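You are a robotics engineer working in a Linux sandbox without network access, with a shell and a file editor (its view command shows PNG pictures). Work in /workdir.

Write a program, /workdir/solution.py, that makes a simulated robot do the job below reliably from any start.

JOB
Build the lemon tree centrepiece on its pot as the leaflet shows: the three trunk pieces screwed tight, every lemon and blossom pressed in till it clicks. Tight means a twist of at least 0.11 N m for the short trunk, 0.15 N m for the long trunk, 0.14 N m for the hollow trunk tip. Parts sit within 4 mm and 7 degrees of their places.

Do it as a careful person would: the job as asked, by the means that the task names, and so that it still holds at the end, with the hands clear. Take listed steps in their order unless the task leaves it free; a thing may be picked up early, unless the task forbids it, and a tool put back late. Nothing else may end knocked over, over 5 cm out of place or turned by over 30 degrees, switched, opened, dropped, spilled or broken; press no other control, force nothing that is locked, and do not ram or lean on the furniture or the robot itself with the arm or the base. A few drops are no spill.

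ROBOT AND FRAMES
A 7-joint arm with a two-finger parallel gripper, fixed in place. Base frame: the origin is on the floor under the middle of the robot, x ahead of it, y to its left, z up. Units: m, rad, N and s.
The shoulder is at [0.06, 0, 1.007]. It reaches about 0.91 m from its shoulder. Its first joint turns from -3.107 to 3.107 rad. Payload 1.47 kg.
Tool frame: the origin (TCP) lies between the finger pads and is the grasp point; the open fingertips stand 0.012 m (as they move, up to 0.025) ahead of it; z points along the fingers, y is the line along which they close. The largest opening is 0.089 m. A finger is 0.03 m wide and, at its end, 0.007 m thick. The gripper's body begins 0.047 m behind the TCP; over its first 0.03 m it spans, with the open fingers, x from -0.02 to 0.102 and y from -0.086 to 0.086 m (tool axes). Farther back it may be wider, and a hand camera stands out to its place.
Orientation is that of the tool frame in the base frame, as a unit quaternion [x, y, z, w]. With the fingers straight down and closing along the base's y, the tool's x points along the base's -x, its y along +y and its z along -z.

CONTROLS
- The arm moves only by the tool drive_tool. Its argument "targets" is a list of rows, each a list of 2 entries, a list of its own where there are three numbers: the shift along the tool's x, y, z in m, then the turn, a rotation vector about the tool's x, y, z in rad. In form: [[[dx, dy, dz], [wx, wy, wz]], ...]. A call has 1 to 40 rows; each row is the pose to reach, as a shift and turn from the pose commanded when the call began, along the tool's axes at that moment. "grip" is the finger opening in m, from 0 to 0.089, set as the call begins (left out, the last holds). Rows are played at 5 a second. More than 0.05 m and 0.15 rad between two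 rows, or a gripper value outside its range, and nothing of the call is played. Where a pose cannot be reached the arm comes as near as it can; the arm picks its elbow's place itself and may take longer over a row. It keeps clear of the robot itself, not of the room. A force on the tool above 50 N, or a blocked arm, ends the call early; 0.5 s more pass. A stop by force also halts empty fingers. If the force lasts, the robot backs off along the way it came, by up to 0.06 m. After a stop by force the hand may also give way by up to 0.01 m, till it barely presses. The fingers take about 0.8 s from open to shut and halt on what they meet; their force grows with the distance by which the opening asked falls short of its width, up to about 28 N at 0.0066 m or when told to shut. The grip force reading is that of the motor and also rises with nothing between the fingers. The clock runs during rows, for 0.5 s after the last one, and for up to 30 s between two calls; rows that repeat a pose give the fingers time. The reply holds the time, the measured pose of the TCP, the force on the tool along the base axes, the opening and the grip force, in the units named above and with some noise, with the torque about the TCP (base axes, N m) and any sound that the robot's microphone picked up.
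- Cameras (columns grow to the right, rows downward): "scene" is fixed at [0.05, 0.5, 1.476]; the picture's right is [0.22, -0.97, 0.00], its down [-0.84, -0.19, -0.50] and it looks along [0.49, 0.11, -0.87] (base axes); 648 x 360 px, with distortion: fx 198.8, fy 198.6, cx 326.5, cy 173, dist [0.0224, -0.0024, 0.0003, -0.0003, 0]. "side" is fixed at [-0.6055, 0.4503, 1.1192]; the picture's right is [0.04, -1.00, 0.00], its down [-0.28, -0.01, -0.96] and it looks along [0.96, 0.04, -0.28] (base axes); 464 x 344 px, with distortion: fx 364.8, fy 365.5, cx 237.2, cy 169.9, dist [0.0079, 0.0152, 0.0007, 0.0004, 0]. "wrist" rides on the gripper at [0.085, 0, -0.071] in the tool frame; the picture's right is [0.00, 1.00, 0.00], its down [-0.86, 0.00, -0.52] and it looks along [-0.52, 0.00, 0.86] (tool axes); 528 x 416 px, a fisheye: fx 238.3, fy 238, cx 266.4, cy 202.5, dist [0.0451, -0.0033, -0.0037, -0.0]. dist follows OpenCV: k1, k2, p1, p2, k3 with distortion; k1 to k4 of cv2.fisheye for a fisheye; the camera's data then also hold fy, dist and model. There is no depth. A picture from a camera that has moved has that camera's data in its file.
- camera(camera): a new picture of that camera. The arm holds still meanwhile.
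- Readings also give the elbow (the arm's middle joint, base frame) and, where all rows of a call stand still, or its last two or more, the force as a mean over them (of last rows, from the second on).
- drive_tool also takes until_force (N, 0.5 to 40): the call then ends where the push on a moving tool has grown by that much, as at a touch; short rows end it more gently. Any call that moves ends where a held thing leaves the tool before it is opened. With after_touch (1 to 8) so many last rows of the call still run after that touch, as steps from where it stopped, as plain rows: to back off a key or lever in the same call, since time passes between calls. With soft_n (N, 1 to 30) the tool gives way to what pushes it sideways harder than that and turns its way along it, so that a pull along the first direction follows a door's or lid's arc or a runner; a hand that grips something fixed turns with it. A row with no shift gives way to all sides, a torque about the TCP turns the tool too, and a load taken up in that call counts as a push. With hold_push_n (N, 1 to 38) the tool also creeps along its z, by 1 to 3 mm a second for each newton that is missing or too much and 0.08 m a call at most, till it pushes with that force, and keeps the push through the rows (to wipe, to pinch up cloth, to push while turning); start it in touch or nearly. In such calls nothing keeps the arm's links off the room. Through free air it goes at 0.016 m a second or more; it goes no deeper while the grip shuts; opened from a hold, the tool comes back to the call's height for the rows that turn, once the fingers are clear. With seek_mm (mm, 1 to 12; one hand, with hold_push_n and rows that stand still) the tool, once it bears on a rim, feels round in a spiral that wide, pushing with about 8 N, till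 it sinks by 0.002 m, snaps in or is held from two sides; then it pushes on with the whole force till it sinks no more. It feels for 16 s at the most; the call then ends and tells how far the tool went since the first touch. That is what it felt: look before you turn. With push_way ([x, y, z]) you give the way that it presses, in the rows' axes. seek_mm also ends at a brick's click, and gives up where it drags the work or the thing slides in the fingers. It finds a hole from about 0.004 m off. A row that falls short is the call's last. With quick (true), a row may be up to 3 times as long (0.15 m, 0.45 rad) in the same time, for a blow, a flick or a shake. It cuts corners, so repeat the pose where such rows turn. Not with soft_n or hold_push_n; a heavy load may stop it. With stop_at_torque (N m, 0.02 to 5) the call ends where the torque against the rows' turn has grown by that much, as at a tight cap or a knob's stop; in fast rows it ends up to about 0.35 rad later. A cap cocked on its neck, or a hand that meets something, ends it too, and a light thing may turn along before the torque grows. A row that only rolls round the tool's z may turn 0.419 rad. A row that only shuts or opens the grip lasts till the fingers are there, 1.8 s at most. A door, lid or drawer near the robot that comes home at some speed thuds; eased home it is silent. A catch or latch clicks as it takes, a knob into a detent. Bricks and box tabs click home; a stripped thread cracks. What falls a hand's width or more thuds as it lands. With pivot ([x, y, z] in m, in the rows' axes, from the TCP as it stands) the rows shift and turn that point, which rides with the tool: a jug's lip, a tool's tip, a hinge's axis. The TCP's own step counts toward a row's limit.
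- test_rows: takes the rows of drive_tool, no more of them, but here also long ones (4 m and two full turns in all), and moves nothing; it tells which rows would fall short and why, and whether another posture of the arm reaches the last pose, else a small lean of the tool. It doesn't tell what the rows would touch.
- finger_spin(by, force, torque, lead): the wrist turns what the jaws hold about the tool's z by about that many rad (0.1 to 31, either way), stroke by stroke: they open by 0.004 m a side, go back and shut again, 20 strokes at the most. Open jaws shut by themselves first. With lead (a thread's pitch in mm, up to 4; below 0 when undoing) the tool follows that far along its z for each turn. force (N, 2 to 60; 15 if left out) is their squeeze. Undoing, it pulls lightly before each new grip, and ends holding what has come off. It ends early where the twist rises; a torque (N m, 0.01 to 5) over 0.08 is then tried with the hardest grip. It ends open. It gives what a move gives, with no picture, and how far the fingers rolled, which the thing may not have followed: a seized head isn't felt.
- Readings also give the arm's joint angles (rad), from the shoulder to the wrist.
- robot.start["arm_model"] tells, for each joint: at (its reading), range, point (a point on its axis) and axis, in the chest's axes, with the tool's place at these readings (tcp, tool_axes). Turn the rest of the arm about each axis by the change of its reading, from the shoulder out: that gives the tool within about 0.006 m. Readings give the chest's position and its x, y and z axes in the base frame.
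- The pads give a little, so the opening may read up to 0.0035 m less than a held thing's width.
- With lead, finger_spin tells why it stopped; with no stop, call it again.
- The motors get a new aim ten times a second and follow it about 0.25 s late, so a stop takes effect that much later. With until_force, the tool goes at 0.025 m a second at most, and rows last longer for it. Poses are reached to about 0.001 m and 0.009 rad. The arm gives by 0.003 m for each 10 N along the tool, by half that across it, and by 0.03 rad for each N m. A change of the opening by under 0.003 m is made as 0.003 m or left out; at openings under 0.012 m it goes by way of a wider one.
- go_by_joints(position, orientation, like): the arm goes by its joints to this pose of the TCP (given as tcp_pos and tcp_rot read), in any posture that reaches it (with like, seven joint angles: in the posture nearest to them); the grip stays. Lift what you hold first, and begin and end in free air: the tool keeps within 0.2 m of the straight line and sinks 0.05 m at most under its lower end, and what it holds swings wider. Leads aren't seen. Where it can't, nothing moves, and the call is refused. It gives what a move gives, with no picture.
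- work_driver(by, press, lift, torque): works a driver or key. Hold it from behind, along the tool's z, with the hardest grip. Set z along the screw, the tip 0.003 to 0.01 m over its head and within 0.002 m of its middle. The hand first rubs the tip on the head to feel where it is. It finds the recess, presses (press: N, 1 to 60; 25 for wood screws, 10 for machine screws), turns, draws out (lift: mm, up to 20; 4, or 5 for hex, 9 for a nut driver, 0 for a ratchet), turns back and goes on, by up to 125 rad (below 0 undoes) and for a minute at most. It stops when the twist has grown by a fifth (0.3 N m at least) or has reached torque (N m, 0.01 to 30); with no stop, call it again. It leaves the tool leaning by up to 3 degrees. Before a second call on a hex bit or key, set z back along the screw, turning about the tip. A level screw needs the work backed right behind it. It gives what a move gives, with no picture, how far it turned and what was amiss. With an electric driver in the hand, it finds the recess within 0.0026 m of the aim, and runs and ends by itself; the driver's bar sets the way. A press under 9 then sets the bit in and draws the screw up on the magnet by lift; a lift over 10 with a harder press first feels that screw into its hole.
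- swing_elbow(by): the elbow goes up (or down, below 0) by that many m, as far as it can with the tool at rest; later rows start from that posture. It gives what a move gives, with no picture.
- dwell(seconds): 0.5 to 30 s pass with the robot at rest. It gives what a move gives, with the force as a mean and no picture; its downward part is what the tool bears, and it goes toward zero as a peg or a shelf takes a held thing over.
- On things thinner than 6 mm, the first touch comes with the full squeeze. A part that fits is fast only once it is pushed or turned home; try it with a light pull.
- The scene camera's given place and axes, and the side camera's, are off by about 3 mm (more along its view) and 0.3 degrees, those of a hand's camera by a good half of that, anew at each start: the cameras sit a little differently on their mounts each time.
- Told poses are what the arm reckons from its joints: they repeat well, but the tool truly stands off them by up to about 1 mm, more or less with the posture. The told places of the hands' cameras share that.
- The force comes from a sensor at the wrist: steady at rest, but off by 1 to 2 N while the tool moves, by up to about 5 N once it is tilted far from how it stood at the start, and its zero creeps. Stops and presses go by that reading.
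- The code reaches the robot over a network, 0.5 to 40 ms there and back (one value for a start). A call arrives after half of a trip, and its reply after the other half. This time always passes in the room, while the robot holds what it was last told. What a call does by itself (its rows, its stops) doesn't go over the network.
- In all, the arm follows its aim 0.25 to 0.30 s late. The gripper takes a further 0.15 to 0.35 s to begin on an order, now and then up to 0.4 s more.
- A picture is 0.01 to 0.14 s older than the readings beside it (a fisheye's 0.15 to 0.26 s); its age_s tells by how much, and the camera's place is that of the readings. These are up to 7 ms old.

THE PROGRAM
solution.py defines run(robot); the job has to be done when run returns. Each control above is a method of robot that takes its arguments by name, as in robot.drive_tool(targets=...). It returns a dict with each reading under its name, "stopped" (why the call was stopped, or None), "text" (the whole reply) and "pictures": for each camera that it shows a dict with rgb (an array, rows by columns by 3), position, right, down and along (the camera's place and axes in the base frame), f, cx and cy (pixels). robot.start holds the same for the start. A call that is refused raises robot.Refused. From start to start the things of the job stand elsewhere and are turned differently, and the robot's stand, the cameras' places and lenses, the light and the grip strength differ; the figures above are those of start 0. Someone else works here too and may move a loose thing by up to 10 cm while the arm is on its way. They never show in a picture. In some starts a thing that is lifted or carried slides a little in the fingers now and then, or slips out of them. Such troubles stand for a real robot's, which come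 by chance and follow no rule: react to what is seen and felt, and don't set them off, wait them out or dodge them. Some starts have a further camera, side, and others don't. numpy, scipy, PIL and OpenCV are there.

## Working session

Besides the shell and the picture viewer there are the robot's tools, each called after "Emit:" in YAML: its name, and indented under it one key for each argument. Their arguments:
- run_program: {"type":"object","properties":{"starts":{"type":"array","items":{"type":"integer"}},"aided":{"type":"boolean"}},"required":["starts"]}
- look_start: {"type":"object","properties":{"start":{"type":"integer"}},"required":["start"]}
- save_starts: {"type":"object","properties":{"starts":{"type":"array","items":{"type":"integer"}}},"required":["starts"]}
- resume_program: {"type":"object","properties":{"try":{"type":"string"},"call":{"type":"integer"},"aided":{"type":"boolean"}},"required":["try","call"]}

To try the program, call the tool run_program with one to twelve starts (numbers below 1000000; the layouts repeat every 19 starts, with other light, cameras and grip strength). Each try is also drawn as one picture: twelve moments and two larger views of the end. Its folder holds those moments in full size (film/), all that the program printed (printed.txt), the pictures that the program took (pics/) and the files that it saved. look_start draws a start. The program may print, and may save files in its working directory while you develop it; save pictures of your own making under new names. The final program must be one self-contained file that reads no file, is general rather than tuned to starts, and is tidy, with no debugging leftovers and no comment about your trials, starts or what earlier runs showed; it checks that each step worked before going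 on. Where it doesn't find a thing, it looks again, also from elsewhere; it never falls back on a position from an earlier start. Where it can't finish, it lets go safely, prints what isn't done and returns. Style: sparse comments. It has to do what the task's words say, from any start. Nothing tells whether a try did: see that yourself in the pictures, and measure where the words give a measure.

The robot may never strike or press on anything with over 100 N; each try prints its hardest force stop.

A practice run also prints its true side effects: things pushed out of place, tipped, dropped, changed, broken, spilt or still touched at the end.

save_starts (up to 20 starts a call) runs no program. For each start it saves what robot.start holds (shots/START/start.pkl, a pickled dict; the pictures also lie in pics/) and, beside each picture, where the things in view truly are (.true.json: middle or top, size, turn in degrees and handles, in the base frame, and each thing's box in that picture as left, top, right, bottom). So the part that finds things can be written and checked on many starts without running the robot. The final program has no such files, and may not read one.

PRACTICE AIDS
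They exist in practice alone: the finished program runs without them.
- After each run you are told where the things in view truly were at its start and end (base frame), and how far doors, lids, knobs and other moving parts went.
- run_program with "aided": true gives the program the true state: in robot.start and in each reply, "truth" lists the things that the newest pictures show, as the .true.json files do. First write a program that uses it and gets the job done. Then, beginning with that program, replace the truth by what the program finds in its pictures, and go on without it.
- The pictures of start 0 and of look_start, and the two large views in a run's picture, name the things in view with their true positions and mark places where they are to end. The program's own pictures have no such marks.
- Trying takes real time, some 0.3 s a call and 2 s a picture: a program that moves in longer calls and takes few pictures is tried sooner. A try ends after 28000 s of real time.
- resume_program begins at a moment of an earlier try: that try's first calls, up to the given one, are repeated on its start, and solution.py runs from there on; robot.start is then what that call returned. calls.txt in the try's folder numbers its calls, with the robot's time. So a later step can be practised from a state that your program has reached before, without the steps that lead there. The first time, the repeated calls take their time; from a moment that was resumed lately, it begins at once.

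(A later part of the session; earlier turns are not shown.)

View /workdir/v/a.png

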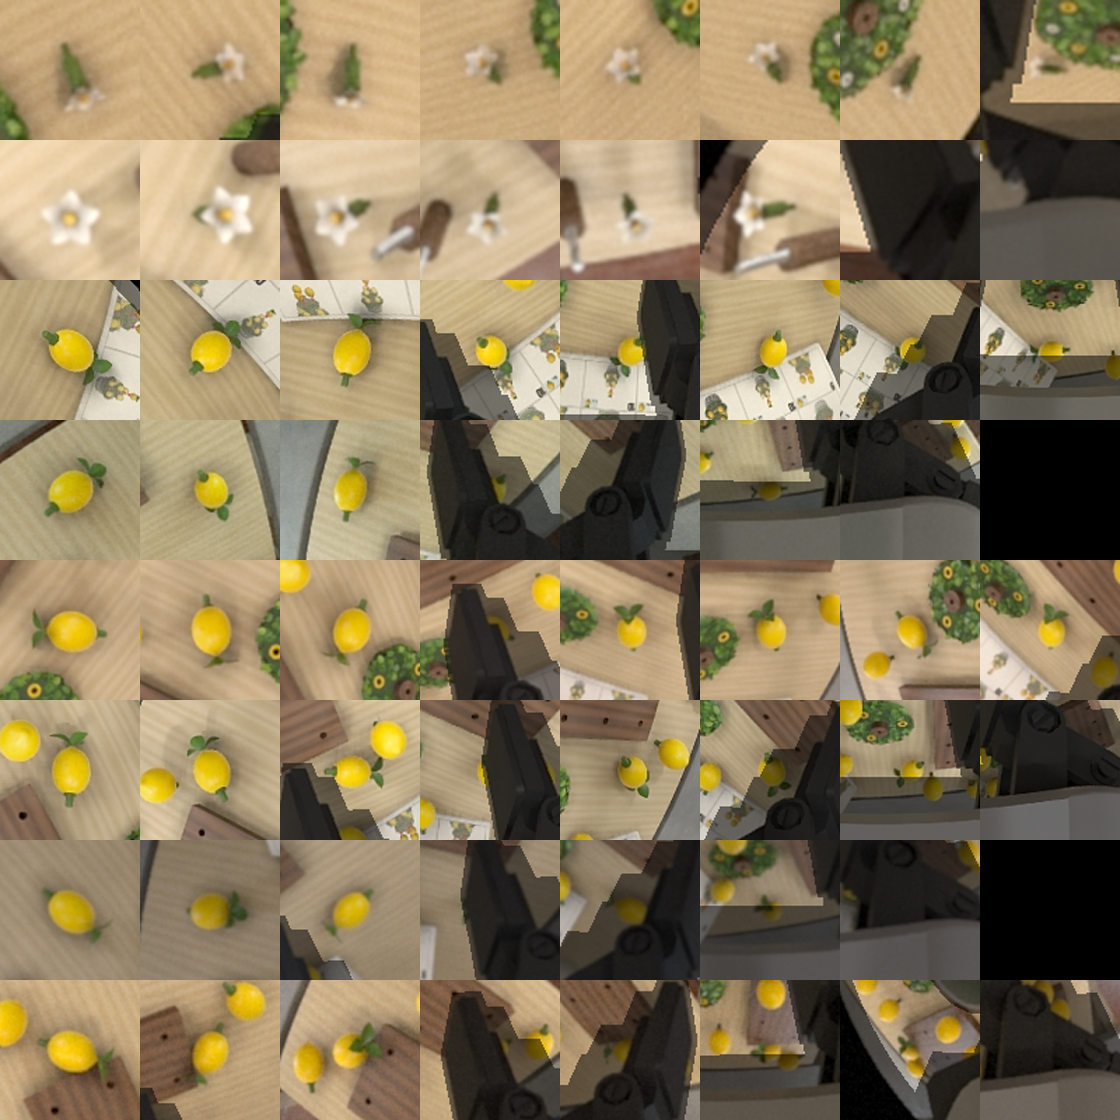

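```bash
cd /workdir && ls && wc -l src/*.py && cat src/a_core.py src/b_view.py src/c_kit.py
```

```text
build.sh
c1.py
cal0.npy
cam.py
devtail.py
dv.py
ed.py
ev.py
g1.py
g2.py
g3.py
kin.py
lg.sh
mkres.py
mock.py
pics
runs
shots
solution.py
src
start0
t1.py
t2.py
t3.py
tr.py
truth.py
v
vw.py
x1.py
x2.py
x3.py
x4.py
x5.py
x6.py
x7.py
x_drop.py
xlib.py
  148 src/a_core.py
  103 src/b_view.py
  236 src/c_kit.py
  201 src/d_chart.py
  105 src/e_hand.py
  131 src/f_room.py
  168 src/g_build.py
   79 src/h_plan.py
  308 src/i_build.py
 1479 total
"""Builds the lemon tree centrepiece, guided by the wrist camera and the force sensor."""
from copy import copy
from dataclasses import dataclass, field
from itertools import combinations, product

import cv2
import numpy as np
from scipy import ndimage
from scipy.optimize import least_squares
from scipy.spatial.distance import cdist
from scipy.spatial.transform import Rotation, Slerp

UP = np.array([0.0, 0.0, 1.0])


class Trouble(Exception):
    """A step did not work."""


class Refusal(Trouble):
    """The robot would not make a move."""


# ---------------------------------------------------------------- geometry

def rot(vector):
    return cv2.Rodrigues(np.asarray(vector, float))[0]


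def rotvec(matrix):
    return Rotation.from_matrix(matrix).as_rotvec()


def unit(v):
    return v / (np.linalg.norm(v, axis=-1, keepdims=True) + 1e-12)


def wrap(angle, period=2 * np.pi):
    return (angle + period / 2) % period - period / 2


def level(angle):
    """The horizontal unit vector, or vectors, with this bearing."""
    angle = np.asarray(angle, float)
    return np.stack([np.cos(angle), np.sin(angle), 0 * angle], -1)


def bearing(v):
    return np.arctan2(v[..., 1], v[..., 0])


def apart(a, b):
    return np.sqrt((a[..., 0] - b[..., 0]) ** 2 + (a[..., 1] - b[..., 1]) ** 2)


def between(a, b):
    return np.arccos(np.clip(a @ b, -1, 1))


def swing(a, b):
    """The smallest rotation that takes direction a to direction b."""
    return rot(unit(np.cross(a, b)) * between(a, b))


def ramp(x, low, high):
    return np.clip((x - low) / (high - low), 0, 1)


# ---------------------------------------------------------------- the robot's shape

SHOULDER = np.array([0.06, 0.0, 1.007])
JOINT_AXES = np.array([[0, 0, 1.0], [0, 1, 0]] * 3 + [[0, 0, 1]])
JOINT_POINTS = SHOULDER + [[0, 0, 0], [0, 0, 0], [0, 0, 0.293], [0.0525, 0, 0.293],
                           [-0.025, 0, 0.6355], [-0.025, 0, 0.6355], [-0.101, 0, 0.7325]]
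UPRIGHT_TCP = SHOULDER + [-0.101, 0, 0.8825]
JOINT_LOW = np.array([-3.0, -0.58, -3.0, 0.62, -3.0, -1.55, -2.97])
JOINT_HIGH = np.array([3.0, 1.95, 3.0, 3.1, 3.0, 3.0, 2.97])
LENS = np.array([0.085, 0.0, -0.071])
SIGHT = np.array([-0.516, 0.0, 0.857])
WIDEST = 0.089


def heading(p):
    return bearing(p - SHOULDER)


def orientation(yaw, tilt=0.0):
    """Fingers down with the camera on the side 'yaw'; a positive tilt raises the camera."""
    return rot([0, 0, yaw]) @ np.diag([1.0, -1.0, -1.0]) @ rot([0, tilt, 0])


def forward(q):
    turn, shift, points, axes = np.eye(3), np.zeros(3), [], []
    for axis, point, angle in zip(JOINT_AXES, JOINT_POINTS, q):
        points.append(turn @ point + shift)
        axes.append(turn @ axis)
        step = rot(axis * angle)
        shift = turn @ (point - step @ point) + shift
        turn = turn @ step
    return turn @ UPRIGHT_TCP + shift, turn * [-1, -1, 1], np.array(points), np.array(axes)


def posture(p, R, near=None):
    """Joint angles that reach a pose with the elbow up, or near the given ones; None if there are none."""
    if np.linalg.norm(p - 0.247 * R[:, 2] - SHOULDER) > 0.725:
        return None
    h = heading(p - 0.247 * R[:, 2])
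    q = np.array([h, 0.3, 0, 1.7, 0, 1.1, wrap(h - np.arctan2(R[0, 1], -R[1, 1]))]) if near is None else near
    for _ in range(30):
        tcp, turn, points, axes = forward(q)
        error = np.r_[p - tcp, 0.3 * rotvec(R @ turn.T)]
        if np.linalg.norm(error) < 1e-4:
            q[[4, 6]] = wrap(q[[4, 6]])
            return q if np.all((q > JOINT_LOW) & (q < JOINT_HIGH)) else None
        J = np.vstack([np.cross(axes, tcp - points).T, 0.3 * axes.T])
        J[:, 2] = 0
        step = J.T @ np.linalg.solve(J @ J.T + 1e-5 * np.eye(6), error)
        q = q + step * min(1.0, 0.5 / np.abs(step).max())
        q[3] = max(q[3], 0.5)
    return None


def fingertip(width):
    """How far the fingertips stand ahead of the TCP: they swing on links as they close."""
    return np.sqrt(0.055 ** 2 - (width / 2 - 0.009) ** 2) - 0.030


def finger_boxes(width):
    """The finger on the side of +y, as boxes (x, y and z ranges) in the tool frame."""
    w, tip = width / 2, fingertip(width)
    knuckle = np.arcsin((w - 0.009) / 0.055) + 0.42
    return [((-0.015, 0.015), (w, w + 0.008), (tip - 0.008, tip)),
            ((-0.015, 0.015), (w, w + 0.014), (tip - 0.024, tip - 0.008)),
            ((-0.015, 0.015), (w, w + 0.021), (tip - 0.038, tip - 0.024)),
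            ((-0.0175, 0.0175), (w + 0.002, w + 0.021), (-0.075, tip - 0.038)),
            ((-0.01, 0.01), (w + 0.002, w + 0.033), (-0.075, tip - 0.044)),
            ((-0.009, 0.009), (0.03, 0.035 + 0.056 * np.sin(knuckle)), (-0.091, 0.056 * np.cos(knuckle) - 0.085))]


PALM = ((-0.02, 0.022), (-0.056, 0.056), (-0.077, -0.047))
CAMERA_BOX = ((0.02, 0.102), (-0.05, 0.05), (-0.11, -0.047))
WRIST_BOX = ((-0.04, 0.04), (-0.055, 0.055), (-0.25, -0.077))


def box_surface(box, step):
    ticks = [np.linspace(a, b, int(np.ceil((b - a) / step)) + 1) for a, b in box]
    points = np.stack(np.meshgrid(*ticks, indexing="ij"), -1).reshape(-1, 3)
    return points[np.isclose(points[..., None], np.array(box)).any((1, 2))]


# ---------------------------------------------------------------- pictures

TABLE_TINT = np.array([1.0, 0.83, 0.57])


def table_colour(views, tint, tolerances):
    """The colour of the table top in these pictures, or None where little of it shows."""
    pixels = np.concatenate([v.rgb[::3, ::3][v.usable[::3, ::3]] for v in views]) + 1
    pixels = pixels[(pixels[:, 0] > 80) & (pixels[:, 0] < 250)]
    hue = np.log(pixels[:, 1:] / pixels[:, :1])
    for spread in tolerances:
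        alike = pixels[(np.abs(hue - np.log(tint[1:])) < [spread, 2 * spread]).all(1)]
        if len(alike) < 400:
            return None
        tint = np.median(alike / alike[:, :1], 0)
    return tint * np.median(alike[:, 0])


class View:
    """A wrist picture with its geometry and its maps of the kit's colours."""

    def __init__(self, picture, tcp, tool, width, mount, tint):
        self.rgb = picture["rgb"].astype(np.float32)
        self.focal = np.array([picture["f"], picture["fy"]])
        self.centre = np.array([picture["cx"], picture["cy"]])
        self.dist = np.r_[np.asarray(picture["dist"])[::-1], 1.0]
        self.tcp, self.tool = tcp, tool
        self.remount(mount)
        rows, cols = np.indices(self.rgb.shape[:2])
        self.usable = np.hypot(cols - self.centre[0], rows - self.centre[1]) < 1.14 * self.focal[0]
        self.round_fingers = self.usable = self.free_of([tcp + box_surface(PALM, 0.02) @ tool.T])
        self.usable = self.free_of([tcp + box_surface(box, 0.02) * [1, side, 1] @ tool.T
                                    for box in finger_boxes(width) for side in (-1, 1)])
        self.classify(tint)

    def remount(self, mount):
        """mount: the camera's place and its rotation vector in the tool frame."""
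        self.eye, self.axes = self.tcp + self.tool @ mount[:3], self.tool @ rot(mount[3:])
        return self

    def project(self, points):
        p = (points - self.eye) @ self.axes
        off_axis = np.hypot(p[..., 0], p[..., 1]) + 1e-12
        angle = np.minimum(np.arctan2(off_axis, p[..., 2]), 1.6)
        scale = angle * np.polyval(self.dist, angle ** 2) / off_axis
        return self.centre + self.focal * p[..., :2] * scale[..., None]

    def ray(self, pixels):
        p = (pixels - self.centre) / self.focal
        radius = np.linalg.norm(p, axis=-1, keepdims=True)
        angle = radius
        for _ in range(5):
            angle = radius / np.polyval(self.dist, angle ** 2)
        return np.concatenate([np.sin(angle) * unit(p), np.cos(angle)], -1) @ self.axes.T

    def on_plane(self, pixels, z):
        ray = self.ray(pixels)
        return self.eye + ray * (z - self.eye[2]) / np.minimum(ray[..., 2:], -1e-3)

    def free_of(self, bodies):
        """The usable pixels that none of these convex bodies covers."""
        mask = self.usable.astype(np.uint8)
        for points in bodies:
            cv2.fillConvexPoly(mask, cv2.convexHull(self.project(points).round().astype(np.int32)), 0)
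        return cv2.erode(mask, np.ones((3, 3), np.uint8)) > 0

    def limited_to(self, usable):
        view = copy(self)
        view.usable, view.maps = usable, dict(self.maps, usable=usable.astype(np.float32))
        return view

    def past(self, parts):
        """This view without what these parts cover."""
        return self.limited_to(self.free_of([p.base + s @ p.turn.T for p in parts for s in p.kind.skins]))

    def classify(self, tint):
        rgb = cv2.GaussianBlur(self.rgb, (0, 0), 0.6)
        table = table_colour([self], tint, [0.04])
        self.light = 170.0 if table is None else table[0]
        n = rgb / (tint * self.light).astype(np.float32) + 0.02
        bright = n[..., :2].mean(-1)
        green, blue = np.log(n[..., 1] / n[..., 0]), np.log(n[..., 2] / n[..., 1])
        # Where the red channel is at its limit, yellow and beige look greener than they are.
        green -= ramp(rgb[..., 0], 235, 253) * np.clip(green, 0, 0.2)
        self.maps = {
            "yellow": ramp(-blue, 0.35, 0.7) * ramp(-green, -0.24, -0.14) * ramp(bright, 0.22, 0.34),
            "green": ramp(green, 0.17, 0.29) * ramp(-blue, -0.42, -0.28) * ramp(-bright, -1.2, -0.95),
            "white": ramp(blue, 0.1, 0.22) * ramp(bright, 0.55, 0.8) * ramp(green, -0.02, 0.04),
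            "steel": ramp(blue, 0.06, 0.16) * ramp(green, -0.03, 0.03) * ramp(bright, 0.2, 0.3),
            "brown": ramp(-green, 0.025, 0.085) * ramp(-bright, -0.85, -0.65) * ramp(blue, -0.5, -0.3),
            "orange": ramp(-blue, 0.15, 0.35) * ramp(-green, -0.1, -0.03) * ramp(bright, 0.2, 0.3),
            "dark": ramp(-bright, -0.15, -0.08),
            "table": ramp(-abs(green), -0.08, -0.05) * ramp(-abs(blue), -0.22, -0.13) * ramp(bright, 0.4, 0.55)}
        self.maps["usable"] = self.usable.astype(np.float32)

    def sample(self, image, pixels):
        """Values of a map, given by name or as an array, at these pixels."""
        image = self.maps[image] if isinstance(image, str) else image
        grid = pixels.reshape(-1, pixels.shape[-2] if pixels.ndim > 2 else 1, 2).astype(np.float32)
        values = cv2.remap(image, grid, None, cv2.INTER_LINEAR)
        return values.reshape(pixels.shape[:-1] + image.shape[2:])


# ---------------------------------------------------------------- the kit

TABLE = 0.74
TRAY = 0.018
STEM = 0.012
DECK = 0.016
HUB = 0.03
STUD = 0.046
SOCKET = 0.013
THREAD = 0.005
PITCH = 0.00125


@dataclass(eq=False)
class Shape:
    """A convex solid of revolution, or a flat disc, of one colour. cover: a shape that may hide it."""
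    colour: str
    profile: list
    offset: tuple = (0.0, 0.0, 0.0)
    cover: "Shape" = None

    def __post_init__(self):
        ring = level(np.linspace(0, 2 * np.pi, 48, endpoint=False))
        self.points = np.concatenate([r * ring + h * UP for r, h in self.profile]) + self.offset


def skin(profile, step=0.004):
    """Points all over a solid of revolution."""
    profile = np.array([(0, profile[0][1])] + profile + [(0, profile[-1][1])])
    arc = np.r_[0, np.cumsum(np.linalg.norm(np.diff(profile, axis=0), axis=1))]
    marks = np.r_[np.arange(0, arc[-1], step), arc[1], arc[-2]]
    return np.concatenate([r * level(np.linspace(0, 2 * np.pi, int(7 * r / step) + 1, endpoint=False)) + h * UP
                           for r, h in zip(*(np.interp(marks, arc, c) for c in profile.T))])


@dataclass(eq=False)
class Kind:
    """shapes: what shows in a picture; solids: the profiles of what takes up room;
    rests: the height of its foot and the slope of its axis, for each way that it may lie."""
    name: str
    shapes: list
    solids: list
    width: float = 0.0
    grip_height: float = 0.0
    grip_depth: float = 0.0
    period: float = 0.0
    rests: tuple = ()

    def __post_init__(self):
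        self.body = max(self.shapes, key=lambda shape: np.ptp(shape.points, axis=0).prod())
        self.skins = [skin(profile) for profile in self.solids]
        self.points = np.concatenate(self.skins)
        self.radius, self.height = self.points[:, 0].max(), self.points[:, 2].max()


@dataclass(eq=False)
class Part:
    kind: Kind
    base: np.ndarray
    turn: np.ndarray = field(default_factory=lambda: np.eye(3))
    match: float = 0.0
    fast: bool = False

    @property
    def axis(self):
        return self.turn[:, 2]

    @property
    def upright(self):
        return self.axis[2] > 0.95

    @property
    def points(self):
        return self.base + self.kind.points @ self.turn.T

    @property
    def middle(self):
        return self.base + self.turn @ self.kind.body.points.mean(0)

    def at(self, height):
        return self.base + height * self.axis

    def carried(self, p, R):
        """This part, given in a frame, as it stands when that frame has the pose p, R."""
        return Part(self.kind, p + R @ self.base, R @ self.turn, self.match)

    def seen_from(self, p, R):
        return self.carried(-R.T @ p, R.T)


def rod(radius, low, high):
    return [(radius, low), (radius, high)]


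def sockets(radius, count, first=0.0):
    return [radius * level(first + 2 * np.pi * i / count) + DECK * UP for i in range(count)]


def trunk(name, radius, length, grip_height, grip_depth, stud=True):
    body, rest = rod(radius, 0, length), rod(0.004, length, length + STUD)
    top = Shape("steel", rest) if stud else Shape("dark", [(0.0045, length)])
    slope = (0.004 - radius) / STUD
    rests = [(radius, 0)] + [(radius - slope * length, slope)] * (stud and length < STUD)
    return Kind(name, [Shape("brown", body), top], [body] + [rest] * stud, 2 * radius, grip_height, grip_depth,
                rests=rests)


def wreath(name, radius, yellow, white):
    hub = rod(0.0155, DECK, HUB)
    shapes = [Shape("yellow", [(0.0093, 0)], s) for s in yellow] + [Shape("white", [(0.0072, 0)], s) for s in white]
    return Kind(name, shapes + [Shape("brown", hub)], [rod(radius, 0, DECK), hub], 0.031, 0.025, 0.006,
                2 * np.pi / len(yellow))


def lemon(name, leaves, grip_depth):
    slope = np.linspace(-1.4, 1.4, 21)
    body, stem = list(zip(0.0235 * np.cos(slope) ** 0.94, 0.044 + 0.029 * np.sin(slope))), rod(0.00425, 0, 0.016)
    return Kind(name, [Shape("yellow", body), Shape("green", stem)], [body, stem] + leaves, 0.047, 0.044, grip_depth,
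                rests=[(0.0235, 0)])


LOWER_SOCKETS, BLOSSOM_SOCKETS, UPPER_SOCKETS = sockets(0.063, 4), sockets(0.07, 4, np.pi / 4), sockets(0.0445, 3)
POT = Kind("pot", [Shape("green", [(0.0616, 0.0687)])], [rod(0.071, 0, 0.071), rod(0.004, 0.07, 0.086)])
SHORT_TRUNK = trunk("short trunk", 0.014, 0.032, 0.022, 0.01)
LONG_TRUNK = trunk("long trunk", 0.0125, 0.06, 0.051, 0.011)
TRUNK_TIP = trunk("trunk tip", 0.011, 0.046, 0.032, 0.013, stud=False)
LARGE_WREATH = wreath("large wreath", 0.088, LOWER_SOCKETS, BLOSSOM_SOCKETS)
SMALL_WREATH = wreath("small wreath", 0.06, UPPER_SOCKETS, [])
LEMON = lemon("lemon", [], 0.018)
LEAFY_LEMON = lemon("leafy lemon", [rod(0.024, 0.07, 0.095)], 0.012)
PETALS = [(0.014, 0.049)]
BLOSSOM = Kind("blossom", [Shape("green", rod(0.0026, 0, STEM), cover=Shape("green", [(0.0065, STEM)] + PETALS)),
                           Shape("green", rod(0.006, STEM, 0.036), cover=Shape("white", [(0.008, 0.033)] + PETALS)),
                           Shape("orange", rod(0.0036, 0.045, 0.051))],
               [rod(0.007, 0, 0.04), [(0.009, 0.04), (0.017, 0.047), (0.017, 0.052)]], 0.031, 0.046, 0.01,
               rests=[(0.003, 0.25)])
TRUNKS, WREATHS, LEMONS = (SHORT_TRUNK, LONG_TRUNK, TRUNK_TIP), (LARGE_WREATH, SMALL_WREATH), (LEMON, LEAFY_LEMON)


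def resting(axis):
    """The turn of a part that lies with this axis: its y stays level."""
    return rot(bearing(axis) * UP) @ rot([0, between(axis, UP), 0])


def outline(view, shape, base, turn):
    """Points on a shape's outline in a view, in the part's frame, with their outward normals in the picture."""
    pixels = view.project(base + shape.points @ turn.T)
    hull = cv2.convexHull(pixels.astype(np.float32), returnPoints=False)[:, 0]
    hull = np.r_[hull, hull[0]]
    edges = np.diff(pixels[hull], axis=0)
    arc = np.r_[0, np.cumsum(np.linalg.norm(edges, axis=1))]
    marks = np.linspace(0, arc[-1], int(np.clip(arc[-1] / 2.5, 8, 120)), endpoint=False)
    points = np.stack([np.interp(marks, arc, c) for c in shape.points[hull].T], -1)
    return points, unit(edges[np.searchsorted(arc, marks, "right") - 1] @ [[0, -1], [1, 0]])


def find_edges(view, colour, pixels, normals, reach):
    """How far along each normal the colour ends, and how clearly."""
    steps = np.arange(-reach - 2, reach + 2.1, 0.5)
    line = pixels[:, None] + steps[:, None] * normals[:, None]
    inside, rgb = view.sample(colour, line), view.sample(view.rgb, line)
    ends = inside[:, :-8] * (1 - inside[:, 8:]) * view.sample("usable", line[:, 4:-4])
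    contrast = np.linalg.norm(rgb[:, 6:-2] - rgb[:, 2:-6], axis=-1)
    rows = np.arange(len(pixels))
    best = np.clip((ends * contrast).argmax(1), 1, ends.shape[1] - 2)
    left, middle, right = (contrast[rows, best + i] for i in (-1, 0, 1))
    shift = np.clip(0.5 * (right - left) / np.maximum(2 * middle - left - right, 1e-3), -1, 1)
    return steps[4 + best] + 0.5 * shift, ends[rows, best] * ramp(middle, 4, 15)


def trace(part, view, reach):
    """The part's outline in a view: its points, their normals, the edges found there and their weights."""
    found = []
    for shape in part.kind.shapes:
        points, normals = outline(view, shape, part.base, part.turn)
        pixels = view.project(part.base + points @ part.turn.T)
        gaps, weights = find_edges(view, shape.colour, pixels, normals, reach)
        shown = view.sample("usable", pixels) > 0.5
        if shape.cover:
            hull = cv2.convexHull(view.project(part.base + shape.cover.points @ part.turn.T).astype(np.float32))
            shown &= [cv2.pointPolygonTest(hull, pixel, False) < 0 for pixel in pixels.tolist()]
        found.append([a[shown] for a in (points, normals, pixels + gaps[:, None] * normals, weights)])
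    return [np.concatenate(a) for a in zip(*found)]


def fit(guess, views, spread, frame=np.eye(3), reaches=(7, 4, 2.5, 2)):
    """The pose near a guess that suits the outlines best. spread: the doubt in shift and turn, in frame's axes."""
    spread = np.r_[spread, 0.3] + 1e-9

    def posed(x):
        x = x * spread
        return Part(guess.kind, guess.base + frame @ x[:3], rot(frame @ x[3:6]) @ guess.turn)

    def misses(x):
        part = posed(x)
        return np.concatenate([((v.project(part.base + points @ part.turn.T) - edges) * normals).sum(1)
                               for v, (points, normals, edges, _) in zip(views, traces)]) + x[6] * spread[6]

    x = np.zeros(7)
    for reach in reaches:
        traces = [trace(posed(x), v, reach) for v in views]
        clear = np.concatenate([t[3] for t in traces])
        miss = misses(x)
        J = np.stack([(misses(x + step) - miss) / 0.01 for step in 0.01 * np.eye(7)], 1)
        for scale in reach * np.array([0.6, 0.4, 0.25, 0.25]):
            weights = clear / (1 + (miss / scale) ** 2) ** 2
            step = -np.linalg.solve((J.T * weights) @ J + np.eye(7), J.T @ (weights * miss) + x)
            x, miss = x + step, miss + J @ step
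    part = posed(x)
    part.match = (clear * (np.abs(miss) < 1)).sum() / (len(clear) + 5)
    return part


def is_gone(part, view):
    """Whether the view shows the bare table, or a tray, where the part's body should be."""
    shape = Shape("green", rod(0.06, 0, DECK)) if part.kind in WREATHS else part.kind.body
    middle = shape.points.mean(0)
    pixels = view.project(part.base + (middle + 0.6 * (shape.points - middle)) @ part.turn.T)
    usable, own, table, tray = (view.sample(name, pixels).mean() for name in ("usable", shape.colour, "table", "brown"))
    return usable > 0.8 and own < 0.1 and table + tray > 0.8


def calibrate(pot, views, mount):
    """The camera's mount and the pot's place that together explain the pot's outline in all views."""
    def misses(x):
        seen = [((v.remount(x[:6]).project(x[6:] + points) - edges) * normals).sum(1) * clear
                for v, (points, normals, edges, clear) in zip(views, traces)]
        return np.concatenate(seen + [(x[:6] - mount) / 0.01])

    x = np.r_[mount, pot.base]
    for reach in (10, 6, 3, 2, 2):
        traces = [trace(Part(POT, x[6:]), v.remount(x[:6]), reach) for v in views]
        x = least_squares(misses, x, loss="cauchy", f_scale=reach / 5, x_scale=1e-3).x
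    return x[:6], Part(POT, x[6:])
```

```bash
cd /workdir && cat src/d_chart.py src/e_hand.py src/f_room.py
```

```text
# ---------------------------------------------------------------- finding things

class Chart:
    """What several views agree on, in level slices over a patch of the table."""

    def __init__(self, views, centre, half_size, step=0.004):
        self.views, self.step, self.layers = views, step, {}
        ticks = np.arange(-half_size, half_size + step / 2, step)
        self.grid = np.stack(np.meshgrid(centre[0] + ticks, centre[1] + ticks, [0.0]), -1)[:, :, 0]

    def layer(self, colour, z):
        """The share of the views that see this colour toward each point at height z."""
        if (colour, z) not in self.layers:
            points, votes, total = self.grid[::4, ::4] + z * UP, 0, 0.1
            for view in self.views:
                coarse = np.dstack([view.project(points), 0.09 / ((points - view.eye) ** 2).sum(-1)])
                fine = cv2.warpAffine(coarse.astype(np.float32), 4 * np.eye(2, 3), self.grid.shape[:2])
                weight = view.sample("usable", fine[..., :2]) * fine[..., 2]
                votes, total = votes + weight * view.sample(colour, fine[..., :2]), total + weight
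            self.layers[colour, z] = votes / total
        return self.layers[colour, z]

    def share(self, colour, height, region, turn=0.0):
        """The mean of a slice over a region round each point; region(along, across) or an outer radius or two radii."""
        ticks = self.step * np.arange(-int(0.25 / self.step), int(0.25 / self.step) + 1)
        x, y = np.meshgrid(ticks, ticks)
        if callable(region):
            kernel = region(x * np.cos(turn) + y * np.sin(turn), y * np.cos(turn) - x * np.sin(turn))
        else:
            inner, outer = region if isinstance(region, tuple) else (0, region)
            kernel = (np.hypot(x, y) >= inner) & (np.hypot(x, y) <= outer)
        used = np.maximum(abs(x), abs(y)) <= np.maximum(abs(x), abs(y))[kernel].max()
        kernel = kernel[np.ix_(used.any(1), used.any(0))]
        return np.clip(cv2.filter2D(self.layer(colour, TABLE + height), -1, kernel / kernel.sum()), 0, 1)

    def peaks(self, score, least, gap, count=12):
        score = score.copy()
        for _ in range(count):
            index = np.unravel_index(score.argmax(), score.shape)
            if score[index] < least:
                return
            yield self.grid[index] + TABLE * UP, score[index]
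            score[apart(self.grid, self.grid[index]) < gap] = 0

    def standing(self, kind):
        """How much each point looks like the foot of an upright part of this kind."""
        share = self.share
        if kind is POT:
            return np.sqrt(share("green", 0.069, 0.055) * share("white", 0.069, (0.063, 0.07)))
        if kind in WREATHS:
            r = kind.radius
            return (share("green", 0.012, (r - 0.014, r - 0.004)) * share("brown", 0.024, 0.012)
                    * (1 - share("green", 0.012, (r + 0.012, r + 0.024))))
        if kind in LEMONS:
            return share("yellow", 0.044, 0.02) * np.sqrt(1 - share("yellow", 0.044, (0.028, 0.04)))
        if kind is BLOSSOM:
            return np.cbrt(share("white", 0.049, (0.005, 0.012)) * share("green", 0.022, 0.004)
                           * share("orange", 0.049, 0.002)) * (1 - share("white", 0.049, (0.021, 0.03))) * (
                               1 - share("green", 0.016, (0.018, 0.03)))
        r, length = kind.solids[0][1]
        body = np.sqrt(share("brown", 0.008, r - 0.002) * share("brown", length - 0.006, r - 0.002))
        return body * (1 - share("brown", length - 0.006, (r + 0.005, r + 0.014))) * (
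            1 - share("green", 0.016, (0.022, 0.034)))

    def table_top(self):
        """The corners of the table top."""
        bare = cv2.morphologyEx((self.layer("table", TABLE) > 0.6).astype(np.uint8), cv2.MORPH_OPEN, np.ones((3, 3)))
        labels, _ = ndimage.label(bare)
        sizes = np.bincount(labels.ravel())
        large = (labels > 0) & (sizes[labels] > 0.15 * sizes[1:].max(initial=0))
        if not large.any():
            raise Trouble("the table was not found")
        return cv2.boxPoints(cv2.minAreaRect(self.grid[large][:, :2].astype(np.float32)))

    def within(self, corners):
        mask = np.zeros(self.grid.shape[:2], np.uint8)
        return cv2.fillConvexPoly(mask, ((corners - self.grid[0, 0, :2]) / self.step).round().astype(np.int32), 1)

    def leaflet(self, ahead):
        """The middle of the leaflet's foot, and the way that it leans."""
        def best(turn):
            score = (self.share("white", 0.008, lambda a, b: (abs(a - 0.015) < 0.012) & (abs(b) < 0.21), turn)
                     * self.share("table", 0, lambda a, b: (abs(a + 0.015) < 0.012) & (abs(b) < 0.21), turn))
            foot, value = next(self.peaks(score, 0, 1))
            return value, turn, foot

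        _, turn, _ = max(map(best, ahead + np.arange(-1.3, 1.31, 0.1)))
        value, turn, foot = max(map(best, turn + np.arange(-0.06, 0.07, 0.02)))
        note("leaflet", foot, turn, value)  # DEV
        return foot, turn

    def trays(self, table):
        wood = self.layer("brown", TABLE + TRAY) + 0.5 * self.layer("yellow", TABLE + TRAY) > 0.45
        wood = wood.astype(np.uint8) * table
        size = int(0.07 / self.step)
        wood = cv2.morphologyEx(wood, cv2.MORPH_OPEN, cv2.getStructuringElement(cv2.MORPH_ELLIPSE, (size, size)))
        wood = cv2.dilate(wood, np.ones((9, 9))) * (self.layer("table", TABLE + TRAY) < 0.7)
        return self.grid[::2, ::2][wood[::2, ::2] > 0] + (TABLE + TRAY) * UP

    def upright(self, kind, area):
        """Upright parts of this kind that the views suggest, with how well their outlines match."""
        score = self.standing(kind) * area
        for foot, value in self.peaks(score, 0.22, 0.035, 3 if kind in WREATHS else 12):
            part = Part(kind, foot)
            if kind in WREATHS:
                part = turned_to_match(part, self.views)
            spread = [0.004, 0.004, 0.003 if kind in LEMONS else 0.001, 0, 0, 0.1 * bool(kind.period)]
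            part = fit(part, self.views, spread, reaches=(4, 2.5, 2))
            part.match = np.sqrt(part.match * value)
            yield part

    def lying(self, kind, height, slope, turn):
        """How much each point looks like the foot of a part that lies with this bearing."""
        score, shapes = 1.0, [kind.body, kind.body.cover] if kind is BLOSSOM else kind.shapes
        for shape in (s for s in shapes if len(s.profile) > 1):
            radii, along = np.array(shape.profile).T
            z = round(height + along.mean() * np.sin(slope), 3)

            def within(margin):
                return lambda a, b: ((abs(a - along.mean()) <= np.ptp(along) / 2 + margin)
                                     & (abs(b) <= np.interp(a, along, radii) + margin))

            if shape is kind.body:
                score *= self.share(shape.colour, z, within(0), turn) * (1 - self.share(
                    shape.colour, z, lambda a, b: within(0.014)(a, b) & ~within(0.005)(a, b), turn))
            else:
                score *= 0.4 + 0.6 * np.sqrt(self.share(shape.colour, z, within(0.001), turn))
        return score

    def toppled(self, kind, area):
        """Lying parts of this kind that the views suggest, with how well their outlines match."""
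        for floor, (height, slope) in product((0, TRAY), kind.rests):
            turns = np.arange(0, 2 * np.pi, np.pi / 12)
            scores = np.array([self.lying(kind, floor + height, slope, turn) for turn in turns]) * area
            for foot, value in self.peaks(scores.max(0), 0.18, 0.018, 10):
                turn = turns[scores.reshape(len(turns), -1)[:, apart(self.grid, foot).argmin()].argmax()]
                part = Part(kind, foot + (floor + height) * UP, resting(level(turn) * np.cos(slope) + np.sin(slope) * UP))
                part = fit(part, self.views, [0.004, 0.004, 0.002, 0.1, 0.1, 0.15], reaches=(4, 2.5, 2))
                yield Part(kind, part.base, resting(part.axis), np.sqrt(part.match * value))


def turned_to_match(part, views):
    """A wreath turned so that its yellow sockets lie where the views show them."""
    angles = np.arange(0, part.kind.period, 0.02)
    spots = [s.offset for s in part.kind.shapes if s.colour == "yellow"]
    points = np.array([part.base + spots @ (part.turn @ rot(a * UP)).T for a in angles])
    votes = sum(v.sample(cv2.blur(v.maps["yellow"] * v.usable, (9, 9)), v.project(points)).sum(1) for v in views)
    votes = ndimage.gaussian_filter1d(votes, 5, mode="wrap")
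    return Part(part.kind, part.base, part.turn @ rot(wrap(angles[votes.argmax()], part.kind.period) * UP))


def leafiness(part, views):
    tuft = part.base + skin(rod(0.012, 0.076, 0.088)) @ part.turn.T
    seen = [(v.sample("usable", v.project(tuft)), v.sample("green", v.project(tuft))) for v in views]
    return sum((usable * green).sum() for usable, green in seen) / (sum(usable.sum() for usable, _ in seen) + 1)


def identify(chart, area, wanted, false_alarms=()):
    """The parts in a chart that best account for the wanted kinds."""
    def ranked(parts, least):
        kept = []
        for part in sorted(parts, key=lambda p: -p.match):
            if part.match > least and all(apart(part.middle, p.middle) > max(1.5 * part.kind.radius, 0.03) for p in kept):
                kept.append(part)
        return kept

    def toppled(kind, taken):
        free = area * np.all([area] + [apart(chart.grid, p.base) > p.kind.radius for p in taken], axis=0)
        return [p for p in chart.toppled(kind, free)
                if all(p.kind is not q.kind or apart(p.middle, q.middle) > 0.015 for q in false_alarms)]

    def best(kind, count, least, sure):
        parts = ranked(chart.upright(kind, area), least) if count else []
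        certain = [p for p in parts if p.match > sure]
        if len(certain) < count and kind.rests:
            parts = ranked(parts + toppled(kind, certain + found), least)
        return parts[:count]

    def best_set(choices):
        sets = [[p for p in parts if p] for parts in product(*(ranked(c, 0.35)[:4] + [None] for c in choices))]
        return max((s for s in sets if all(apart(a.middle, b.middle) > 0.02 for a, b in combinations(s, 2))),
                   key=lambda s: sum(p.match for p in s))

    found = []
    for kind in WREATHS:
        found += best(kind, wanted.count(kind), 0.35, 0.35)
    count = wanted.count(LEMON) + wanted.count(LEAFY_LEMON)
    lemons = best(LEMON, count, 0.42, 0.6)
    if lemons: note("leaves", np.round([leafiness(p, chart.views) for p in lemons], 2))  # DEV
    leafy = max(lemons, key=lambda p: leafiness(p, chart.views), default=None)
    if leafy and (len(lemons) == count or leafiness(leafy, chart.views) > 0.15):
        leafy.kind = LEAFY_LEMON
    found += lemons
    found += best(BLOSSOM, wanted.count(BLOSSOM), 0.2, 0.26)
    kinds = [kind for kind in TRUNKS if kind in wanted]
    choices = [list(chart.upright(kind, area)) for kind in kinds]
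    if sum(p.match > 0.57 for p in best_set(choices)) < len(kinds):
        choices = [parts + toppled(kind, found) for parts, kind in zip(choices, kinds)]
    return found + best_set(choices)


# ---------------------------------------------------------------- the hand

STILL = [[0.0] * 3] * 2


class Hand:
    """The robot's controls in base coordinates."""

    def __init__(self, robot):
        self.robot, self.reading = robot, robot.start
        lens = robot.start["pictures"]["wrist"]
        axes = np.array([lens["right"], lens["down"], lens["along"]]).T
        self.mount = np.r_[(lens["position"] - self.p) @ self.R, rotvec(self.R.T @ axes)]
        self.tint, self.clicks = TABLE_TINT, 0

    @property
    def p(self):
        return np.array(self.reading["tcp_pos"])

    @property
    def R(self):
        return Rotation.from_quat(self.reading["tcp_rot"]).as_matrix()

    @property
    def width(self):
        return self.reading["width"]

    @property
    def force(self):
        return np.array(self.reading.get("mean force", self.reading["force"]))

    @property
    def twist(self):
        return self.reading["ft_torque"][2]

    @property
    def joints(self):
        return np.array(self.reading["joint angles"])

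    def call(self, control, **arguments):
        try:
            self.reading = getattr(self.robot, control)(**arguments)
        except self.robot.Refused as refusal:
            raise Refusal(f"{control} was refused: {refusal}")
        self.clicks += any(line.startswith("heard") and "snap" in line for line in self.reading["text"].splitlines())
        return self.reading["stopped"]

    def jump(self, p, R):
        q = posture(p, R)
        if q is None:
            raise Refusal("a pose is out of reach")
        if self.call("go_by_joints", position=p.tolist(), orientation=Rotation.from_matrix(R).as_quat().tolist(),
                     like=q.tolist()):
            raise Trouble("the arm was stopped on its way")

    def shift(self, shift, turn=np.zeros(3), step=0.03, rest=0, **options):
        """Moves in a straight line; tells whether something stopped it."""
        count = min(int(max(np.linalg.norm(shift) / step, np.linalg.norm(turn) / 0.12)) + 1, 40 - rest)
        rows = [[(shift @ self.R * i / count).tolist(), (turn @ self.R * i / count).tolist()]
                for i in range(1, count + 1)]
        return self.call("drive_tool", targets=rows + rows[-1:] * rest, **options)

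    def go(self, p, R=None, **options):
        return self.shift(p - self.p, turn=np.zeros(3) if R is None else rotvec(R @ self.R.T), **options)

    def slide(self, shift, step=0.03):
        if self.shift(shift, step=step):
            raise Trouble("the hand was stopped on its way")

    def follow(self, poses, step):
        """Moves through these poses, by at most one step a row."""
        places, turns = zip((self.p, self.R), *poses)
        places, turns = np.array(places), Rotation.from_matrix(np.array(turns))
        lengths = np.maximum(np.linalg.norm(np.diff(places, axis=0), axis=1) / step,
                             (turns[1:] * turns[:-1].inv()).magnitude() / 0.13)
        arc = np.r_[0, np.cumsum(lengths + 1e-6)]
        marks = np.linspace(0, arc[-1], int(arc[-1]) + 2)[1:]
        track = list(zip(np.stack([np.interp(marks, arc, c) for c in places.T], -1), Slerp(arc, turns)(marks).as_matrix()))
        for i in range(0, len(track), 40):
            rows = [[((p - self.p) @ self.R).tolist(), rotvec(self.R.T @ R).tolist()] for p, R in track[i:i + 40]]
            if self.call("drive_tool", targets=rows) or not self.is_at(*track[i:i + 40][-1], 0.012):
                raise Trouble("the hand was stopped on its way")

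    def is_at(self, p, R, tolerance):
        return np.linalg.norm(p - self.p) < tolerance and np.linalg.norm(rotvec(R @ self.R.T)) < 8 * tolerance

    def steer(self, point, target, tolerance=0.00035):
        """Brings a point, given in the tool frame, to a target. Small steps overshoot, so they are cut short."""
        for _ in range(4):
            error = target - self.p - self.R @ point
            size = np.linalg.norm(error)
            if size < tolerance:
                return
            if self.shift(error * (1 if size > 0.002 else 0.55), step=0.012, rest=2, until_force=6):
                raise Trouble("the hand met something")

    def grip(self, width):
        self.call("drive_tool", targets=[STILL], grip=float(min(width, WIDEST)))

    def look(self):
        self.call("dwell", seconds=0.8)
        picture = self.robot.camera(camera="wrist")["pictures"]["wrist"]
        return View(picture, self.p, self.R, self.width, self.mount, self.tint)


# ---------------------------------------------------------------- room to move

def leaflet_points(foot, turn):
    along, up = np.meshgrid(np.arange(-0.22, 0.221, 0.01), np.arange(0, 0.311, 0.01))
    edge = foot + along.reshape(-1, 1) * level(turn + np.pi / 2)
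    up = up.reshape(-1, 1)
    return np.r_[edge + up * (np.sin(0.5) * level(turn) + np.cos(0.5) * UP), edge + (0.19 - 0.14 * up) * level(turn)
                 + up * np.cos(0.5) * UP]


def fence_points(corners):
    """A wall round the far sides of the table, for whatever stands beyond them."""
    middle, points = corners.mean(0), []
    for a, b in zip(corners, np.roll(corners, 1, 0)):
        outward = unit((a + b) / 2 - middle)
        if outward @ unit(SHOULDER[:2] - middle) < 0.6:
            points += [[*p, z] for p in np.linspace(a, b, 50) + 0.06 * outward for z in np.arange(TABLE, 1.0, 0.025)]
    return np.array(points)


def box_gap(coordinates, boxes):
    boxes = np.array(boxes)
    outside = np.maximum(boxes[..., :1] - coordinates, coordinates - boxes[..., 1:]).clip(0)
    return np.sqrt((outside ** 2).sum(1).min(initial=1.0))


def clearance(cloud, p, R, width, held=None, floor=TABLE):
    """The least distance from the hand, and what it holds, to a level floor and to these points."""
    boxes = finger_boxes(width) + [PALM, CAMERA_BOX, WRIST_BOX]
    x, y, z = local = R.T @ (cloud - p).T
    x, y, z = local = local[:, (abs(x - 0.01) < 0.13) & (abs(y) < 0.125) & (abs(z + 0.07) < 0.21)]
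    ends = np.array(boxes) * R[2, :, None]
    lowest = min(ends.min(2).sum(1).min(), (ends * [[1], [-1], [1]]).min(2).sum(1).min())
    gap = min(p[2] + lowest - floor, box_gap(np.array([x, abs(y), z]), boxes))
    if held is not None:
        x, y, z = held.turn.T @ (local - held.base[:, None])
        gap = min(gap, held.carried(p, R).points[:, 2].min() - floor,
                  box_gap(np.array([np.hypot(x, y), z]), [((0, held.kind.radius), (0, held.kind.height))]))
    return gap


def forearm_clearance(cloud, q):
    joints = forward(q)[2]
    spine = np.r_[np.linspace(joints[3], joints[4], 10), joints[6:]]
    return cdist(cloud[cloud[:, 2] > spine[:, 2].min() - 0.1], spine).min(initial=1.0) - 0.06


def in_hand(kind, tilt, depth):
    """The pose in the tool frame of a part that is gripped with this tilt, so far behind the fingertips."""
    turn = orientation(0, tilt).T
    # A wreath's low hub leaves room only for the lower corner of tilted pads.
    aside = -0.01 * np.clip(tilt / 0.3, -1, 1) if kind in WREATHS else 0.0
    contact = np.array([aside, 0, fingertip(kind.width) - depth])
    return Part(kind, contact - kind.grip_height * turn[:, 2], turn)


def tool_pose(part, held):
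    """Where the tool is when the part that it holds has this pose."""
    R = part.turn @ held.turn.T
    return part.base - R @ held.base, R


def spun(part, angle):
    return Part(part.kind, part.base, part.turn @ rot(angle * UP), part.match)


def ease(cloud, part, held, width, rises):
    """How freely the hand can come straight down on a part, or with it: 0 or less where it cannot."""
    p, R = tool_pose(part, held)
    near, gap = cloud[apart(cloud, p - 0.08 * R[:, 2]) < 0.15 + 0.15 * np.hypot(*R[:2, 2])], 1.0
    for rise in rises:
        gap = min(gap, clearance(near, p + rise * UP, R, width))
        if gap < 0.0025:
            return gap - 0.0025
    q = posture(p, R)
    if q is None or posture(p + max(rises) * UP, R) is None or forearm_clearance(cloud, q) < 0.005:
        return -1.0
    awkward = 0.1 * abs(q[6]) / np.pi + 0.3 * ramp(abs(q[6]), 2.5, 3) + 0.5 * ramp(-abs(q[5]), -0.5, 0)
    return (min(gap / 0.01, 1) + 0.3 * min(gap / 0.03, 1)) * (1 - 0.7 * awkward)


def lowest_pass(cloud, p, R, width, held, floor, margin):
    """The least height, not under p, from which upward the hand keeps this margin."""
    near = cloud[apart(cloud, p - 0.08 * R[:, 2]) < 0.16 + 0.15 * np.hypot(*R[:2, 2])]
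    z = near[:, 2].max(initial=floor) + 0.14
    while z > p[2]:
        spare = min(clearance(near, np.r_[p[:2], z], R, width, held, floor), 0.04) - margin
        if spare < 0.002:
            break
        z -= spare
    return max(z, p[2])


def within_reach(p, R, near):
    """The pose's place, drawn toward the middle of the arm's range if need be, and the joint angles there."""
    for share in np.arange(0, 0.25, 0.015):
        place = p + share * np.sign(0.45 - apart(p, SHOULDER)) * level(heading(p))
        q = posture(place, R, near)
        if q is not None:
            return place, q
    return p, None


def route(cloud, start, q0, end, width, held):
    """Poses that lead from over the start to over the end; None where there is no free way."""
    (p0, R0), (p1, R1), q1 = start, end, posture(*end)
    if q1 is None or clearance(cloud, p1, R1, width, held) < 0.001:
        return None
    count = int(max(abs(q1 - q0)[:6].max() / 0.04, abs(q1 - q0)[6] / 0.12)) + 2
    joints = np.linspace(q0, q1, count)
    places, turns = map(np.array, zip(start, *(forward(q)[:2] for q in joints[1:])))
    # A part is carried low. The empty hand passes over the height of any part, wherever that may stand by now.
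    places[1:-1, 2] = min(p0[2], p1[2]) if held else np.linspace(p0[2], p1[2], count)[1:-1]
    floor = TABLE + (0.08 if held is None and apart(p0, p1) > 0.12 else 0)
    margins = np.minimum(0.022, 0.008 + 0.004 * np.minimum(np.arange(count), np.arange(count)[::-1]))
    heights = ndimage.maximum_filter1d([lowest_pass(cloud, p, R, width, held, floor, margin)
                                        for p, R, margin in zip(places, turns, margins)], 3)
    places[:, 2] = np.minimum(np.maximum.accumulate(heights), np.maximum.accumulate(heights[::-1])[::-1])
    poses = []
    for p, R, q in zip(places, turns, joints):
        p, q = within_reach(p, R, q)
        if q is None or min(clearance(cloud, p, R, width, held), forearm_clearance(cloud, q)) < 0.004:
            return None
        poses.append((p, R))
    for (low, R), (high, _) in ((start, poses[0]), (end, poses[-1])):
        gaps = [clearance(cloud, p, R, width, held) for p in np.linspace(low, high, 12)]
        if min(gaps) < min(0.002, gaps[0] - 0.001):
            return None
    return poses
```

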